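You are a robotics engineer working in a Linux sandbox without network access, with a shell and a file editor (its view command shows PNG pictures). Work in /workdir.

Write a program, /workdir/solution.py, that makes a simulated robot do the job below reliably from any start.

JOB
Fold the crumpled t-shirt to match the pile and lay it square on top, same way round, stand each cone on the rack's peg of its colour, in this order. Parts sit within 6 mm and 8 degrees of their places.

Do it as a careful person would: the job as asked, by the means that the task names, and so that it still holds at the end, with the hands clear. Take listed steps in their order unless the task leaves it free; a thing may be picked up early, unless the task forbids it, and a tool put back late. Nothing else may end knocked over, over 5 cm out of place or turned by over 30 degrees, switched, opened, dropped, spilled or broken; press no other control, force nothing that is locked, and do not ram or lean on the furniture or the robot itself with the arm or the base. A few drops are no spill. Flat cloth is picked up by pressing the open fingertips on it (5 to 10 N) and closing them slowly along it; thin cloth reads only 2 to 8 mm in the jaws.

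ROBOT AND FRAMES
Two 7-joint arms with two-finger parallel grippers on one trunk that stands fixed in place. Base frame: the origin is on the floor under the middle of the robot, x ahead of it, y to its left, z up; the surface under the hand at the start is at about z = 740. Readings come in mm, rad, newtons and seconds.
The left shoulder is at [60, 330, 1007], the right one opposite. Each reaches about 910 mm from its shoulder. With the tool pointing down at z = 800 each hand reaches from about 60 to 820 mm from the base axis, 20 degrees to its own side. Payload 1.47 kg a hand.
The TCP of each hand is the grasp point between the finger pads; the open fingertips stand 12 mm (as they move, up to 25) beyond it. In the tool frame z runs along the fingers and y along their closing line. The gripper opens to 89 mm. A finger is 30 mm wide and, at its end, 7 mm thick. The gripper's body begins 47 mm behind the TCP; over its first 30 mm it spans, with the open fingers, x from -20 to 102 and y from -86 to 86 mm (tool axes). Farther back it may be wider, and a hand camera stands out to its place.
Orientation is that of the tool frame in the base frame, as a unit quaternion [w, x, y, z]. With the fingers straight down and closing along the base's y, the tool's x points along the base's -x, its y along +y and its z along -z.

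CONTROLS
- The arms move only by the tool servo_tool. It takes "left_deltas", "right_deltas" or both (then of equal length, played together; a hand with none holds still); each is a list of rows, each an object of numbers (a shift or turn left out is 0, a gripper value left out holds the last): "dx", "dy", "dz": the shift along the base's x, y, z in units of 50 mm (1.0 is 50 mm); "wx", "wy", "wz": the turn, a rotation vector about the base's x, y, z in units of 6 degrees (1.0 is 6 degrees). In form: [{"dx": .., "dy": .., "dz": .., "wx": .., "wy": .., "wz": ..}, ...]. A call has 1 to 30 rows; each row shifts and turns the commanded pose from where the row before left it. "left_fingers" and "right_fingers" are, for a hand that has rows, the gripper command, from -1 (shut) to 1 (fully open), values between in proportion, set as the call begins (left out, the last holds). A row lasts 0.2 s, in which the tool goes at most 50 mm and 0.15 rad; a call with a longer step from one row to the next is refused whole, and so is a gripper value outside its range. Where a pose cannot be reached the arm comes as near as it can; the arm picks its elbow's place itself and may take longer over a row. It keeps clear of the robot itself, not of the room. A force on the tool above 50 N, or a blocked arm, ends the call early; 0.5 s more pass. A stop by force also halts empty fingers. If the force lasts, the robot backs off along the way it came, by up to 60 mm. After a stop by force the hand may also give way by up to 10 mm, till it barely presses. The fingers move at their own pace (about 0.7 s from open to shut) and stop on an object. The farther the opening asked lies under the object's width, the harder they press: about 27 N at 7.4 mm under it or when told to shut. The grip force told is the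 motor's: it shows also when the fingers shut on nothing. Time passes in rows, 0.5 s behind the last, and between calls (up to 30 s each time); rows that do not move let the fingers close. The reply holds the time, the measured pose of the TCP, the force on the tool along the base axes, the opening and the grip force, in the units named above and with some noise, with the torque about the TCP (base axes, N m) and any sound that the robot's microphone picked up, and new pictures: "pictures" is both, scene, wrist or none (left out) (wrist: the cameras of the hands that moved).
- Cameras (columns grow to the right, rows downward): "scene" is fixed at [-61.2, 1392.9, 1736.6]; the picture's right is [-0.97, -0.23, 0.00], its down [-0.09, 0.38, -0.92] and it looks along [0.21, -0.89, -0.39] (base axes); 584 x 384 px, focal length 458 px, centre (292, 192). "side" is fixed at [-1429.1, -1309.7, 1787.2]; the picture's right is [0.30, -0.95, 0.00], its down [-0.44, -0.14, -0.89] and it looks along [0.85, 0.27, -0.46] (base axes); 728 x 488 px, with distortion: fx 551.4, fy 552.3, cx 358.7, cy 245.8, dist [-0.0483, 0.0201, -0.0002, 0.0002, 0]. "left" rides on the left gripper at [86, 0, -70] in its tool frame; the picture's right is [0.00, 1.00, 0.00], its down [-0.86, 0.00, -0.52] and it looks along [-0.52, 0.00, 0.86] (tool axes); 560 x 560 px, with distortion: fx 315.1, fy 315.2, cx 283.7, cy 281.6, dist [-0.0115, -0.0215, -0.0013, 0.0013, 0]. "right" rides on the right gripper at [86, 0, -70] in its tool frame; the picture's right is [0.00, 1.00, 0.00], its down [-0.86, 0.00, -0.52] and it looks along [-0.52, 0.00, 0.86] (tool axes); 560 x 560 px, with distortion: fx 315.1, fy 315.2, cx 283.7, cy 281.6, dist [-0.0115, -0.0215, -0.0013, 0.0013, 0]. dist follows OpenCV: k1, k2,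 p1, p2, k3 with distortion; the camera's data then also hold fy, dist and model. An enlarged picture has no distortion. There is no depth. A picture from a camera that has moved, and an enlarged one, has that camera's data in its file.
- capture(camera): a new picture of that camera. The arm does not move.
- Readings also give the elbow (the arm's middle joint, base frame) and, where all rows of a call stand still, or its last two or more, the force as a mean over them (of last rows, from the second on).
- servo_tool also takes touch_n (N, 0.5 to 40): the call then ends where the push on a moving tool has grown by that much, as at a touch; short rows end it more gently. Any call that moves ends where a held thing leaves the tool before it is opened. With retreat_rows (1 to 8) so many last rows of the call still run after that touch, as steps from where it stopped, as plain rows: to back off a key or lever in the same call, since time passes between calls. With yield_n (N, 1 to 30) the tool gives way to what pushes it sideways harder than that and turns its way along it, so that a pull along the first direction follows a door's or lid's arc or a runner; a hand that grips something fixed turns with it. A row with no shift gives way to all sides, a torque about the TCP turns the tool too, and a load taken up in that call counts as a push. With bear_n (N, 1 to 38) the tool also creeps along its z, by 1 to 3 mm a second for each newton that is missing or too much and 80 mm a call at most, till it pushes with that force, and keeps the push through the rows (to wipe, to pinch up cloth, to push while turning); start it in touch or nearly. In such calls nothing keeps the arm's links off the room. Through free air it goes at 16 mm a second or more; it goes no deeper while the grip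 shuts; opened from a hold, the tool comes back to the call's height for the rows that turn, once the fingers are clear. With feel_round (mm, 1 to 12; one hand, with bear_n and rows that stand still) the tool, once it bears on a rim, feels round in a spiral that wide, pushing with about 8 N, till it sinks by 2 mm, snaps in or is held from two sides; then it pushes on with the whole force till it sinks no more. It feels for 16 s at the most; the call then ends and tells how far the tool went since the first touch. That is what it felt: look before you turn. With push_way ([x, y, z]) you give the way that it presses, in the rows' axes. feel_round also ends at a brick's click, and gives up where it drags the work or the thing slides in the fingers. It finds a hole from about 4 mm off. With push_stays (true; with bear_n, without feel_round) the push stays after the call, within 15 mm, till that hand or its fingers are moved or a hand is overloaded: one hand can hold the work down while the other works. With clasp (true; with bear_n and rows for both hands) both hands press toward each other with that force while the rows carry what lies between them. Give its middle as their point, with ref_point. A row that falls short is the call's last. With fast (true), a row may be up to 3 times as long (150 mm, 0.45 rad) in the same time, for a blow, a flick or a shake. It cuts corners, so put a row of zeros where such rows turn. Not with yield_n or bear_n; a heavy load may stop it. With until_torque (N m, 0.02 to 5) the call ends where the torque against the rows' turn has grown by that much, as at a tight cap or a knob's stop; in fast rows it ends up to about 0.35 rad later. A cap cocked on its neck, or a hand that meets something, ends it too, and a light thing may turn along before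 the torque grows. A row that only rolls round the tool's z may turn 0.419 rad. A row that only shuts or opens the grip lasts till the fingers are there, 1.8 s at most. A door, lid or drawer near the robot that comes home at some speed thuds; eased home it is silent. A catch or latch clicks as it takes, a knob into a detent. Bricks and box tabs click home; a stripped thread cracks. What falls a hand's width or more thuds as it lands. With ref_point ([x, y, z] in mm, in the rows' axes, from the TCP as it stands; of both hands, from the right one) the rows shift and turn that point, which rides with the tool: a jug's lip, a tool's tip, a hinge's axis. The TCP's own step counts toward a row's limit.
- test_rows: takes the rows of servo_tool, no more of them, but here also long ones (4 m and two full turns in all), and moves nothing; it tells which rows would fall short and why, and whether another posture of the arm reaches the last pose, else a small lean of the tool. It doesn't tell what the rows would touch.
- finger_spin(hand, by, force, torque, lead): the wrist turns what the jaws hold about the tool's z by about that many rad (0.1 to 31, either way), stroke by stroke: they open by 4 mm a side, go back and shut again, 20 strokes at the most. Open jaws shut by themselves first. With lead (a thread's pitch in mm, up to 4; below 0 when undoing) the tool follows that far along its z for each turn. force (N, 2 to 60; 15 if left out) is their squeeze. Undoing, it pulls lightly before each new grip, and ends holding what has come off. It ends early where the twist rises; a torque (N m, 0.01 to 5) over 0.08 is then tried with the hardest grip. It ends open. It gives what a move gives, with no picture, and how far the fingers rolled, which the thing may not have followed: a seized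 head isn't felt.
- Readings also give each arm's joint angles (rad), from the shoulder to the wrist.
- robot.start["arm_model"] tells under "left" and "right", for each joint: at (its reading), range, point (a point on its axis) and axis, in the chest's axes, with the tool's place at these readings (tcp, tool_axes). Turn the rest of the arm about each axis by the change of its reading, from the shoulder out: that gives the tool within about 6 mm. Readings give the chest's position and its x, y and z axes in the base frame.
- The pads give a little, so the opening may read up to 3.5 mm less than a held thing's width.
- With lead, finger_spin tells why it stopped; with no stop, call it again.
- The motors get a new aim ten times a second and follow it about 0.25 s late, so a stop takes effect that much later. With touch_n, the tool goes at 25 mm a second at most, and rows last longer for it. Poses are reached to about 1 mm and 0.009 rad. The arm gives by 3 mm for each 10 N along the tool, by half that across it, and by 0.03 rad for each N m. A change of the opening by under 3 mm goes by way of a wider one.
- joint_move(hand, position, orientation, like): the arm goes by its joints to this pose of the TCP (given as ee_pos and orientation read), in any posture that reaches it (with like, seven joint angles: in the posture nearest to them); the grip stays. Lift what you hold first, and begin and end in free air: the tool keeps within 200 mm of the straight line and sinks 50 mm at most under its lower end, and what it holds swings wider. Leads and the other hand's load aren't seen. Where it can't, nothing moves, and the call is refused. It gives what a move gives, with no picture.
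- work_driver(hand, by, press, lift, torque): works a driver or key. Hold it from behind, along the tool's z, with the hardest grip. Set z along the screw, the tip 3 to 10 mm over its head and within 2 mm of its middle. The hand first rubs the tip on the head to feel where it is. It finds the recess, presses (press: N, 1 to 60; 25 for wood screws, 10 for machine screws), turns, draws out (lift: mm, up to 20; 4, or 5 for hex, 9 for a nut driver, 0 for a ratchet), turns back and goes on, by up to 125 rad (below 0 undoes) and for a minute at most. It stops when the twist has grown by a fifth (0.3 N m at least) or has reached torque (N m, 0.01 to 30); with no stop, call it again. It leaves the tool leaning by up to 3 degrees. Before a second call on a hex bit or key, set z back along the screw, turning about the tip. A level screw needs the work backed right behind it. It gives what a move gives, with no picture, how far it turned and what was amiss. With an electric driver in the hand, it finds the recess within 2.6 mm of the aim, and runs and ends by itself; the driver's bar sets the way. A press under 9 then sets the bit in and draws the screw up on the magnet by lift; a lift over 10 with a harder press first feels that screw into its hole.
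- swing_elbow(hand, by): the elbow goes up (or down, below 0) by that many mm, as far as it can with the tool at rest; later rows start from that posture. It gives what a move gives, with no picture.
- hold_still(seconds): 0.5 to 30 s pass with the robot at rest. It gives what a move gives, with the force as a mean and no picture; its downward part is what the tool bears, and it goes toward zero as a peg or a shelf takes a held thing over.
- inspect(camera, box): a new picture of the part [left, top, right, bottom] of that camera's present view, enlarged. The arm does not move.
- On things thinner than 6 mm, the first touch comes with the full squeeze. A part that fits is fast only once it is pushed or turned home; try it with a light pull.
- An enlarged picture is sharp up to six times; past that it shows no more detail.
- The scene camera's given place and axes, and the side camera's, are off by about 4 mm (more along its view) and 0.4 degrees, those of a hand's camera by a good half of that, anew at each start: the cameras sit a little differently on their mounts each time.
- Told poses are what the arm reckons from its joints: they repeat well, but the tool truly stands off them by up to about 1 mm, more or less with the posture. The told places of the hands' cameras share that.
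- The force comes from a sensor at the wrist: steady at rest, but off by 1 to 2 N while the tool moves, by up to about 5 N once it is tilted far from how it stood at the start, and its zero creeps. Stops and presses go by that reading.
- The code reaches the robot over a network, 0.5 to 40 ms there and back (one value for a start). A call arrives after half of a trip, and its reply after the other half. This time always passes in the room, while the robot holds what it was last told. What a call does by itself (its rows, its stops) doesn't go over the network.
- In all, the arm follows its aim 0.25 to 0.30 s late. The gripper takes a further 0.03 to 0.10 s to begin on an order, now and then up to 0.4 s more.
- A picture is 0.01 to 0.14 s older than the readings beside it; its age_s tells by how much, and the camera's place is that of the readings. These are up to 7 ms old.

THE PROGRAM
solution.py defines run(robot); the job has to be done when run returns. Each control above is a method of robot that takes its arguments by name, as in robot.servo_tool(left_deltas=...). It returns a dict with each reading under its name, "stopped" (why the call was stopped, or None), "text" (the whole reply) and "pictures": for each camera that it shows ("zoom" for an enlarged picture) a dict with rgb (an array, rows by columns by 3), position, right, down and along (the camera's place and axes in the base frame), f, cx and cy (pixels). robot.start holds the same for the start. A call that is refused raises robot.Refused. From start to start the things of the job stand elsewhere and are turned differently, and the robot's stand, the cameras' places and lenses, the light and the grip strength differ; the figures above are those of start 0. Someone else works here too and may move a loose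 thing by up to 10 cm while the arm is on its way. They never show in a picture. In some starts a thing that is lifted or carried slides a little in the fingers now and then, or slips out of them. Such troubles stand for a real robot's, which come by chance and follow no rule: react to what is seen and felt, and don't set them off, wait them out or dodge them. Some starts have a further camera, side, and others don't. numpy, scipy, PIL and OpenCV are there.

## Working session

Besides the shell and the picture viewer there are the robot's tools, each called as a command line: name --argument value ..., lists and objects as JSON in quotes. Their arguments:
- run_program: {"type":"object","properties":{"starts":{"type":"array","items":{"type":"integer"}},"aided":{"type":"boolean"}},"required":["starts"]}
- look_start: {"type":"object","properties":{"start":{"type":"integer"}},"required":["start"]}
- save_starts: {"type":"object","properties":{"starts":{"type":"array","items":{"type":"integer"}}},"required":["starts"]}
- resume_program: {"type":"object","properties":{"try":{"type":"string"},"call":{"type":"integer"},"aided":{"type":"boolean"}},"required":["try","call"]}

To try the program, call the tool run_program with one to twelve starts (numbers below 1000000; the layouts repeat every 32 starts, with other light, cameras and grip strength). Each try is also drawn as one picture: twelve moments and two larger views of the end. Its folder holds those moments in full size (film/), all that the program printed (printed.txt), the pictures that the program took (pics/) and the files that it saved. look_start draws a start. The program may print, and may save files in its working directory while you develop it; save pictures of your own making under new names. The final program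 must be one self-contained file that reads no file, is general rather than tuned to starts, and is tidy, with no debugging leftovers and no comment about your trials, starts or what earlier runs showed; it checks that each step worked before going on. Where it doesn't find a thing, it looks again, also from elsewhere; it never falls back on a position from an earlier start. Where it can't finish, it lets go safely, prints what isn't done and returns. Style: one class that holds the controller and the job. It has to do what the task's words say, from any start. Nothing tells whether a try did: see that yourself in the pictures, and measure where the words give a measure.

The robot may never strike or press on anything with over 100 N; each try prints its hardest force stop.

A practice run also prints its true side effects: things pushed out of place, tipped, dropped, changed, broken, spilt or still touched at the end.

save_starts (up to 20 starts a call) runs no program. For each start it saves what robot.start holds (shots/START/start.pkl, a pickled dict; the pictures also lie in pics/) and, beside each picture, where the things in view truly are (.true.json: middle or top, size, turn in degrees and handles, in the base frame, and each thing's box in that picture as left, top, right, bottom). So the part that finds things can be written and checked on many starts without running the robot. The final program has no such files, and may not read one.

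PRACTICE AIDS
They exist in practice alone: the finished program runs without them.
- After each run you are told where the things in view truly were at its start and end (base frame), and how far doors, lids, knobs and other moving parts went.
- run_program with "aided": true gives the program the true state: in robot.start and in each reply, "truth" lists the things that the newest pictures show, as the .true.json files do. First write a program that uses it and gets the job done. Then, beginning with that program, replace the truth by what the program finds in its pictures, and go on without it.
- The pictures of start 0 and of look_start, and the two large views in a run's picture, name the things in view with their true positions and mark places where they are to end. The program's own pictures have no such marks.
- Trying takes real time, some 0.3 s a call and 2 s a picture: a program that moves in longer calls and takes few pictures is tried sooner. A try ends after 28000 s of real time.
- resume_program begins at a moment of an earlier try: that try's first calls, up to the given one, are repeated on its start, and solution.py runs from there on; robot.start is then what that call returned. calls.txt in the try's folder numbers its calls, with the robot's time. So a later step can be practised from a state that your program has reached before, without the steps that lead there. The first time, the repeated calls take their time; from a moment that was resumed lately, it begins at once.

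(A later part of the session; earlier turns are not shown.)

```bash
cd /workdir && cat src/40_cloth.py && cat exp/common.py exp/e9.py
```

```text
    # ---- handling cloth ----

    def pinch_pose(self, hand, point, closing, opening, camera=None, lean=0.0):
        """A pose that sets both fingertips down at a point: the tool leans only about its closing line."""
        camera = free_yaw(hand, point) if camera is None else camera
        choices = []
        for turn in np.arange(-1.5, 1.51, 0.1):
            yaw = camera + wrap(2 * (closing + turn + math.pi / 2 - camera)) / 2
            if abs(yaw - free_yaw(hand, point)) > 2.8:
                continue
            for tilt in np.arange(-0.9, 0.55, 0.05):
                toward = heading(yaw) * tilt
                contact = point[:2] + unit(toward) * 10 * min(1.0, abs(tilt) / 0.2)
                pose = resting(tip_pose([*contact, point[2]], yaw, toward, opening), opening)
                if reaches(hand, shifted(pose, dz=20)):
                    choices.append((abs(turn) + 1.3 * abs(tilt - lean), pose))
        if not choices:
            raise Trouble("the cloth is out of reach")
        return min(choices, key=lambda choice: choice[0])[1]

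    def pinch(self, poses, opening=PINCH):
        """Presses open fingertips on cloth and shuts them; tells which hands hold some."""
        fingers = dict.fromkeys(poses, opening)
        above = {hand: reach_pose(hand, [*(pose[:3] + tool_axes(pose)[:, 2] * 24)[:2], TABLE + 150], pose[3], pose[4:], opening)
                 for hand, pose in poses.items()}
        self.move({hand: [above[hand], shifted(pose, dz=30), pose][-1 if self.tip(hand)[2] < TABLE + 60 else 0:]
                   for hand, pose in poses.items()}, fingers=fingers)
        self.grip(fingers, rows=2, bear_n=7)
        self.grip(dict.fromkeys(poses, 0.0))
        self.move({hand: shifted(self.pose(hand), dz=14) for hand in poses}, rest=2)
        return [hand for hand in poses if self.opening(hand) > 1.3]

    def holds_cloth(self, hand):
        return self.opening(hand) > 0.7

    def take(self, poses, opening=PINCH):
        """Pinches cloth with each of these hands, trying again with wider fingers where one missed."""
        missed = dict(poses)
        for wider in (0.0, 4.0, 8.0):
            held = self.pinch(missed, opening + wider)
            missed = {hand: pose for hand, pose in missed.items() if hand not in held}
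            if not missed:
                return
            self.grip(dict.fromkeys(missed, opening + wider + 4))
        self.let_go(poses)
        raise Trouble("the cloth was not caught")

    def carry(self, paths, speed=240.0, **options):
        """Moves held cloth and checks that it is still held."""
        reply = self.move(paths, speed, **options)
        if reply["stopped"] or not all(self.holds_cloth(hand) for hand in paths):
            self.lay_anyhow(paths)
            raise Trouble("the cloth got away")

    def lay_anyhow(self, hands):
        holding = [hand for hand in hands if self.holds_cloth(hand)]
        if holding:
            self.move({hand: reach_pose(hand, [self.edge + 300, self.lane + SIDE[hand] * 100 * (len(holding) - 1), TABLE + 90],
                                        self.pose(hand)[3]) for hand in holding})
        self.let_go(hands)

    def let_go(self, hands, way=(0.0, 0.0), opening=16.0):
        """Opens the fingers a little, strokes the cloth's edge along a way and rises."""
        self.grip(dict.fromkeys(hands, opening))
        paths = {}
        for hand in hands:
            tip, pose = self.tip(hand), self.pose(hand)
            paths[hand] = [reach_pose(hand, tip + step, pose[3], pose[4:], opening)
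                           for step in ([*way, 0.0], [*np.multiply(way, 1.3), 30.0], [*np.multiply(way, 1.3), 170.0])]
        self.move(paths, 160.0)

    # ---- spreading the shirt ----

    def drag_out(self, outline):
        """Draws the heap by a sleeve into the lane, which unravels it."""
        middle, way = outline.mean(0), heading(-0.7)
        cuffs = [(a, b) for a, b in self.straight_sides(outline, 70, 112, 0.13) if across(unit(a - b)) @ way > 0.55]
        if cuffs:
            a, b = max(cuffs, key=lambda cuff: (cuff[0] + cuff[1]) @ way)
            inward = across(unit(b - a))
            point = a + unit(b - a) * 15 + inward * 11
        else:
            point = outline[np.argmax(outline @ heading(-1.1))]
            inward = unit(middle - point)
            point = point + inward * 14
        pose = self.pinch_pose("left", np.r_[point, TABLE + 3], bearing(inward), PINCH)
        self.travel({"left": reach_pose("left", [*point, TABLE + 230], pose[3])})
        self.take({"left": pose})
        via = np.array([max(self.pile[0][0] + 250, point[0] - 100), self.pile[0][1] - 270])
        goal = np.array([self.edge + 120, self.lane - 110])
        yaw = pose[3] + wrap(bearing(via - goal) - bearing(inward)) - self.twist
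        self.carry({"left": [reach_pose("left", [*via, TABLE + self.drag_lift], (pose[3] + yaw) / 2),
                             reach_pose("left", [*(goal + unit(via - goal) * 0.7 * self.drag_lift), TABLE + self.drag_lift], yaw),
                             resting(reach_pose("left", [*goal, TABLE + 5], yaw), 0.0)]})
        self.let_go(["left"], unit(goal - via) * 20)
        return goal

    def both(self, x, y, z, span, yaw, inward):
        return {hand: resting(reach_pose(hand, [x, y + side * span / 2, z], side * yaw, (0.0, -side * inward)), 0.0)
                for hand, side in SIDE.items()}

    def carry_both(self, stations, speed=240.0, **options):
        self.carry({hand: [station[hand] for station in stations] for hand in HANDS}, speed, **options)

    def stretch(self, station, span, step, widest):
        """Draws the hands apart till the cloth between them is taut."""
        while span < widest and self.state["right_ft_force"][1] - self.state["left_ft_force"][1] < self.slack + 2.5:
            span += step
            self.carry_both([station(span)], rest=2)
        return span

    def corner_pinch(self, hand, outline, corner, inward=None):
        if inward is None:
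            inward = unit(outline[np.linalg.norm(outline - corner, axis=1) < 35].mean(0) - corner)
        return self.pinch_pose(hand, np.r_[corner + inward * 17, TABLE + 3], bearing(inward), PINCH)

    def approach(self, poses):
        self.travel({hand: reach_pose(hand, [*pose[:2], TABLE + 230], pose[3], pose[4:]) for hand, pose in poses.items()})

    def lay_by_sleeves(self, outline, near):
        """Lifts the shirt by both sleeves and lays it out away from the robot, which frees its hem."""
        corners = outline[self.corners(outline)]
        first = min(corners, key=lambda corner: np.linalg.norm(corner - near))
        second = max(corners, key=lambda corner: np.linalg.norm(corner - first) + 0.15 * corner[0])
        poses = {"right": self.corner_pinch("right", outline, first), "left": self.corner_pinch("left", outline, second)}
        self.approach(poses)
        self.take(poses)
        start, y = max(self.edge + 20, 235.0), self.wide_lane

        def hanging(span):
            return self.both(start, y - self.sweep, TABLE + 365, span, math.pi, 0.3)

        rise = {hand: reach_pose(hand, self.tip(hand) + [0, 0, 150], self.pose(hand)[3]) for hand in HANDS}
        self.carry_both([rise, self.both(start + 130, y, TABLE + 365, 390, math.pi, 0.3), hanging(405)], rest=2)
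        self.slack = self.state["right_ft_force"][1] - self.state["left_ft_force"][1]
        span = self.stretch(hanging, 410, 15, 480)
        self.carry_both([self.both(start + 60, y - self.sweep, TABLE + 290, span, math.pi, 0.3),
                         self.both(start + 370, y, TABLE + 45, span, math.pi, 0.3),
                         self.both(start + 400, y, TABLE + 8, span - 10, math.pi, 0.3)])
        self.let_go(HANDS)

    def lay_by_hem(self, left, right):
        """Lifts the shirt by its hem corners and lays it out flat with the collar next to the robot."""
        along = unit(left - right)
        inward = -across(along)
        poses = {hand: self.pinch_pose(hand, np.r_[corner - SIDE[hand] * along * 16 + inward * 11, TABLE + 3],
                                       bearing(inward), PINCH, SIDE[hand] * 1.3 * math.pi)
                 for hand, corner in zip(HANDS, (left, right))}
        self.approach(poses)
        self.take(poses)
        span = np.linalg.norm(left - right) - 32
        start, yaw = max(self.edge - 50, 200.0), 1.5 * math.pi
        end = max(self.edge + 435, start + 470)

        def hanging(span):
            return self.both(start, self.lane, TABLE + 455, span, yaw, 0.1)

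        self.carry_both([self.both(start + 170, self.lane, TABLE + 170, span - 8, yaw, 0.1),
                         self.both(start + 170, self.lane, TABLE + 455, span - 12, yaw, 0.1), hanging(span - 12)], rest=2)
        self.slack = self.state["right_ft_force"][1] - self.state["left_ft_force"][1]
        span = self.stretch(hanging, span - 6, 8, 290)
        self.carry_both([self.both(start + 110, self.lane, TABLE + 385, span, yaw, 0.1),
                         self.both(end - 45, self.far_lane, TABLE + 50, span, yaw, 0.1),
                         self.both(end - 15, self.far_lane, TABLE + 12, span, yaw, 0.1),
                         self.both(end, self.far_lane, TABLE + 5, span, yaw, 0.1)])
        self.let_go(HANDS, (22.0, 0.0))
        return np.array([end + 10 - SHIRT_LENGTH, self.lane])

    def edge_poses(self, points, inward, opening=PINCH, lean=0.0, turn=0.0):
        """Poses for pinching an edge with both hands, each camera turned away from the other hand if the wrist allows."""
        poses = {}
        for hand, point in points.items():
            free = free_yaw(hand, point)
            camera = free + wrap(bearing(points[OTHER[hand]][:2] - point[:2]) + turn / 2 - free) - turn / 2
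            if abs(camera + turn / 2 - free) + abs(turn) / 2 > 2.75:
                camera -= math.copysign(math.pi, camera + turn / 2 - free)
            poses[hand] = self.pinch_pose(hand, point, bearing(inward), opening, camera, lean)
        return poses

    def lay_by_shoulders(self, outline, collar, toward):
        ends = [outline[(k + step) % len(outline)] for k, step in zip(collar, (-self.shoulder_out, self.shoulder_out))]
        inward = across(unit(ends[1] - ends[0]))
        left, right = sorted(ends, key=lambda end: -end[1])
        turn = wrap(math.pi / 2 - bearing(left - right))
        poses = self.edge_poses({"left": np.r_[left + inward * 12, TABLE + 3], "right": np.r_[right + inward * 12, TABLE + 3]}, inward, turn=turn)
        self.approach(poses)
        self.take(poses)
        span = np.linalg.norm(left - right)

        def at(x, z, span, lean=0.0):
            return {hand: resting(reach_pose(hand, [x, self.lane + side * span / 2, TABLE + z], poses[hand][3] + turn, (lean, -side * 0.15)), 0.0)
                    for hand, side in SIDE.items()}

        rise = {hand: reach_pose(hand, self.tip(hand) + [0, 0, 150], self.pose(hand)[3]) for hand in HANDS}
        start = self.edge + 500 if toward else max(self.edge - 30, 200.0)
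        lean = 0.6 if toward else 0.0
        self.carry_both([rise, at(self.edge + 250, 430, span - 10), at(start, 430, span - 6, lean)], rest=2)
        self.slack = self.state["right_ft_force"][1] - self.state["left_ft_force"][1]
        span = self.stretch(lambda span: at(start, 430, span, lean), span, 8, 290)
        self.call("capture", camera="scene")
        if toward:
            end = self.edge + 55
            self.carry_both([at(start - 20, 330, span, lean), at(end + 45, 50, span), at(end + 15, 12, span), at(end, 5, span)])
            self.let_go(HANDS, (-18.0, 0.0))
        else:
            end = max(self.edge + 430, start + 440)
            self.carry_both([at(start + 90, 350, span), at(end - 45, 50, span), at(end - 15, 12, span), at(end, 5, span)])
            self.let_go(HANDS, (18.0, 0.0))
        return np.array([end - 40, self.lane])

    # ---- folding ----

    def turn_over(self, arcs, way, layers):
        """Turns held edges over: each hand follows an arc given by its end, its height and its last lean."""
        paths = {}
        for hand, (end, height, lean) in arcs.items():
            pose, start, paths[hand] = self.pose(hand), self.tip(hand)[:2], []
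            for share in (0.2, 0.36, 0.5, 0.64, 0.78, 0.9, 1.0):
                point = start + (end - start) * (1 - math.cos(share * math.pi)) / 2
                z = TABLE + 3 + 2.0 * layers * share + height * math.sin(share * math.pi)
                paths[hand].append(resting(reach_pose(hand, [*point, z], pose[3], pose[4:] + (lean - pose[4:]) * share), 0.0))
        self.carry(paths, 200.0)
        self.let_go(arcs, way * self.stroke)

    @staticmethod
    def in_frame(frame, points, side=1.0):
        return (points - frame[0]) @ np.array([frame[1], across(frame[1]) * side]).T

    @staticmethod
    def from_frame(frame, point, side=1.0):
        return frame[0] + frame[1] * point[0] + across(frame[1]) * side * point[1]

    def fold_side(self, hand, frame, seen, goal, height, layers, lean, roll=False):
        """Folds a side inward, taking one of its points from where it is seen to a goal."""
        outward = across(frame[1]) * SIDE[hand]
        point = np.r_[self.from_frame(frame, seen, SIDE[hand]), TABLE + 3]
        if roll:
            pose = self.pinch_pose(hand, point, bearing(frame[1]), PINCH, SIDE[hand] * 1.5 * math.pi, -0.5)
        else:
            pose = self.pinch_pose(hand, point, bearing(outward), PINCH)
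        self.approach({hand: pose})
        self.take({hand: pose})
        self.turn_over({hand: (self.from_frame(frame, goal, SIDE[hand]), height, outward * lean)}, -outward, layers)

    def sleeve_end(self, outline, frame, side):
        """The point, in the shirt's frame, by which to take a sleeve."""
        flat = self.in_frame(frame, outline, side)
        sleeve = flat[(flat[:, 0] > 60) & (flat[:, 0] < 215)]
        tip = sleeve[np.argmax(sleeve[:, 1] - 0.25 * abs(sleeve[:, 0] - 125))]
        inward = unit(unit(flat[np.linalg.norm(flat - tip, axis=1) < 35].mean(0) - tip) + [0.0, -1.0])
        return tip + inward * 15

    def spread_sleeves(self, outline, frame):
        ends = {hand: self.sleeve_end(outline, frame, side) for hand, side in SIDE.items()}
        poses = {hand: self.pinch_pose(hand, np.r_[self.from_frame(frame, ends[hand], side), TABLE + 3], bearing(across(frame[1])), PINCH)
                 for hand, side in SIDE.items()}
        self.approach(poses)
        self.take(poses)

        def at(share, z=14.0):
            return {hand: resting(reach_pose(hand, [*self.from_frame(frame, ends[hand] + share * ([127.0, 229.0] - ends[hand]), side), TABLE + z],
                                             poses[hand][3]), 0.0) for hand, side in SIDE.items()}

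        self.carry_both([at(0.0)], rest=2)
        self.slack = self.state["right_ft_force"][1] - self.state["left_ft_force"][1]
        share = self.stretch(at, 0.25, 0.25, 0.99)
        self.carry_both([at(share, 4.0)])
        self.let_go(HANDS, opening=24.0)

    def fold_sleeve(self, hand, outline, frame):
        seen = self.sleeve_end(outline, frame, SIDE[hand])
        radius = seen[1] - self.half_fold
        self.fold_side(hand, frame, seen, (seen[0] - self.skew * radius, self.half_fold - radius), self.arc * radius,
                       4 if hand == "left" else 6, self.fold_lean)

    def fold_hem_corner(self, hand, outline, frame):
        flat = self.in_frame(frame, outline, SIDE[hand])
        tip = flat[np.argmax(flat @ [1.0, 0.8])]
        radius = SHIRT_WIDTH / 2 - 12 - self.half_hem
        self.fold_side(hand, frame, tip - [18, 12], (SHIRT_LENGTH - 24, self.half_hem - radius), self.corner_arc * radius, 3, self.corner_lean, self.roll)

    def fold_across(self, outline, frame, aside, fold, depth):
        """Folds the strip's end that lies farthest along the frame back over the rest."""
        flat = self.in_frame(frame, outline)
        sides = {hand: side * np.sign(frame[1][0]) for hand, side in SIDE.items()}
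        held = {hand: flat[abs(flat[:, 1] - side * aside) < 6][:, 0].max() - depth for hand, side in sides.items()}
        points = {hand: np.r_[self.from_frame(frame, (held[hand], aside), side), TABLE + 6] for hand, side in sides.items()}
        poses = self.edge_poses(points, frame[1], 30.0, 0.25)
        self.approach(poses)
        self.take(poses, 30.0)
        self.turn_over({hand: (self.from_frame(frame, (2 * fold - held[hand], aside), side), self.hem_arc * (held[hand] - fold),
                               (frame[1] * (frame[1][0] > 0) - across(frame[1]) * side) * 0.25) for hand, side in sides.items()}, -frame[1], 9)

    def lay_on_pile(self, outline, frame):
        """Lifts the folded shirt by its fold and lays it on the pile, drawing it toward the robot so that its front comes up."""
        collar, way = frame
        flat = self.in_frame(frame, outline)
        fold = flat[abs(flat[:, 1]) < 20][:, 0].max()
        length = fold - flat[:, 0].min()
        beside = flat[abs(flat[:, 0] - fold + 40) < 10][:, 1]
        point = collar + way * (fold - self.pack_depth) + across(way) * (beside.min() + beside.max()) / 2
        pose = self.pinch_pose("left", np.r_[point, TABLE + 16], bearing(way), self.pack_open, 0.5 * math.pi)
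        self.approach({"left": pose})
        self.take({"left": pose}, self.pack_open)
        centre, ahead = self.pile
        yaw = pose[3] + wrap(2 * (bearing(ahead) - bearing(way))) / 2
        end = centre - ahead * (length / 2 - self.pack_end)
        high = PILE_TOP + length + 15

        def at(xy, z, turn=yaw):
            return resting(reach_pose("left", [*xy, z], turn), 0.0)

        self.carry({"left": [at(point - way * length * 0.3, TABLE + length * 0.65, pose[3]), at(point - way * length * 0.5, high, pose[3]),
                             at(end + ahead * (length + self.overshoot), high)]}, 160.0, rest=4, pictures="scene")
        self.carry({"left": [at(end + ahead * length * 0.8, PILE_TOP + length * 0.8), at(end + ahead * 30, PILE_TOP + 45), at(end, PILE_TOP + 10)]}, 130.0)
        self.grip({"left": 0.0}, rows=2, bear_n=4)
        self.grip({"left": self.pack_open}, bear_n=4)
        self.let_go(["left"], -ahead * self.pack_stroke, self.pack_open)
import pickle
def save(j, name, pic=None, centre=None, marks=(), half=300, z=743):
    pic = pic or j.lastpic
    centre = np.round(centre if centre is not None else [j.edge + 270, j.lane])
    top = j.top_view(pic, centre, half, z).copy()
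    for p in marks:
        cv2.circle(top, tuple((p - centre + half)[::-1].astype(int).tolist()), 1, (255, 0, 0))
    cv2.imwrite(name + '.png', top[::-1, ::-1, ::-1])
    t = truth(j)
    log('==', name, t and {k: t[k] for k in ('centre', 'lies_open', 'top_z')})
_look = Job.look_at
def _look_dbg(self, *a, **k):
    self.lastpic = _look(self, *a, **k)
    return self.lastpic
Job.look_at = _look_dbg
def survey(j):
    T = list(j.state['truth'])
    j.edge = 200.0
    r = j.travel({'left': np.array([520, 350, 1190, math.pi, 0.27, 0]), 'right': np.array([520, -450, 1190, -math.pi, 0.27, 0])}, pictures='wrist')
    T += j.state['truth']
    first = r['pictures']['left']
    top = j.top_view(first, np.array([480., 350]), 420, PILE_TOP)
    spots = sorted([np.argwhere(b).mean(0) + [60, -70] for b in j.blobs(j.teal(top), 8000)], key=lambda p: p[0])
    pic = j.look_at(spots[0], hand='left')
    j.pile = j.pile_in(pic, spots[0])
    j.edge = j.front_edge(pic, j.pile[0][1] - 200)
    j.lane = j.pile_box(0)[:, 1].min() - 250
    rack = [t for t in T if 'rack' in t['name']][0]
    a = math.radians(rack['yaw']); ry = rack['centre'][1] + max(abs(math.sin(a)) * 62 + abs(math.cos(a)) * 102, abs(math.sin(a)) * 102 + abs(math.cos(a)) * 62)
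    j.wide_lane = float(np.clip(ry + 270, j.lane + 30, j.lane + 85))
    j.far_lane = max(j.lane, ry + 200)
    log('pile', j.pile, 'edge', j.edge, 'lane', j.lane, j.wide_lane, j.far_lane)
    return first
STARTS = {5: [481, 430], 8: [457, 350], 9: [369, 164], 11: [350, 471], 14: [420, 408], 22: [417, 324], 2: [428, 299], 17: [453, 357], 1: [360, 468], 12: [430, 485], 24: [494, 258], 13: [417, 111]}
def run(robot):
    j = Job(robot)
    first = survey(j)
    var = int(np.argmin([np.linalg.norm(j.pile[0] - p) for p in STARTS.values()]))
    pick = lambda *v: v[var % len(v)]
    toward = 0
    j.drag_lift, j.twist, j.sweep = pick(200, 160, 200), pick(1.3, 1.3, 1.3, 0.7), pick(50, 0)
    spread = pick(1, 0, 1, 1, 0, 0, 1, 1, 1, 0, 0, 1)
    collar_over = pick(1, 1, 1, 0, 0, 0, 1, 1, 1, 0, 1, 1)
    j.half_fold, j.half_hem = 97, 80
    j.skew = pick(0.1, 0.0, 0.1)
    j.arc = pick(0.7, 0.55, 0.7, 0.55, 0.7)
    j.fold_lean, j.stroke = 0.4, 18
    j.corner_arc = pick(0.8, 1.1, 0.8, 1.1, 1.1, 0.8, 0.8)
    j.corner_lean = pick(0.7, 0.4, 0.7)
    j.roll = pick(0, 0, 1, 1, 0, 1, 0, 0, 1, 0, 0, 0)
    j.hem_arc = pick(0.65, 0.45, 0.55)
    j.pack_open = pick(44, 52)
    j.pack_depth = j.pack_open / 2 - 6
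    j.pack_end, j.pack_stroke, j.overshoot = (14, pick(0, 0, 12), 15)
    log('variant', var, 'toward', toward, 'spread', spread, 'collar_over', collar_over, 'roll', j.roll)
    try:
        o = j.shirt_in(first)
        goal = j.drag_out(j.find_shirt(o.mean(0)))
        o = j.find_shirt(goal + [220, 170]); save(j, 'b_drag', centre=(o.min(0) + o.max(0)) / 2, marks=o[j.corners(o)])
        j.lay_by_sleeves(o, goal)
        spot = [j.edge + 255, j.lane]
        o = j.find_shirt(spot); save(j, 'c_lay1', marks=o[j.corners(o)])
        if not toward:
            hems = j.straight_sides(o, 270, 325)
            if not hems: raise Trouble('no hem')
            left, right = min(hems, key=lambda h: h[0][0] + h[1][0])
            collar = j.lay_by_hem(left, right)
            o = j.find_shirt(spot)
        frame = j.fit_shirt(o, collar, 0.0)
        save(j, 'd_lay2', marks=frame[0] + resampled(SHIRT, 8) @ np.array([frame[1], across(frame[1])]))
        if spread:
            j.spread_sleeves(o, frame)
            o = j.find_shirt(spot)
            frame = j.fit_shirt(o, frame[0], bearing(frame[1]))
            save(j, 'd_spread', marks=frame[0] + resampled(SHIRT, 8) @ np.array([frame[1], across(frame[1])]))
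        box = frame[0] + resampled(np.array([[0, -94], [0, 94], [429, 94], [429, -94]]), 10) @ np.array([frame[1], across(frame[1])])
        log('frame', frame)
        for h in HANDS: j.fold_sleeve(h, o, frame)
        o = j.find_shirt(spot); save(j, 'e_half', marks=box)
        for h in HANDS: j.fold_hem_corner(h, o, frame)
        o = j.find_shirt(spot); save(j, 'f_sides', marks=box)
        if collar_over:
            j.fold_across(o, (frame[0], -frame[1]), 74, -228, pick(19, 16))
            frame = (frame[0] + frame[1] * 456, -frame[1])
        else:
            j.fold_across(o, frame, 62, 224, 13)
        mid = frame[0] + frame[1] * 112
        o = j.find_shirt(mid + [30, 0]); save(j, 'g_pack', marks=box, centre=mid, half=170, z=752)
        j.lay_on_pile(o, frame)
        j.look_at(j.pile[0], hand='left'); save(j, 'h_pile', centre=j.pile[0], half=170, z=PILE_TOP + 10, marks=resampled(j.pile_box(0)[[0, 2, 6, 4], :2], 10))
        j.travel({'left': reach_pose('left', [j.pile[0][0], j.pile[0][1] - 240, 860], 0.5 * math.pi, (0, 0.45))})
        cv2.imwrite('i_side.png', j.call('capture', camera='left')['pictures']['left']['rgb'][::-1, ::-1, ::-1][100:400, 130:430])
    except Trouble as e:
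        log('TROUBLE', e); print(e)
```

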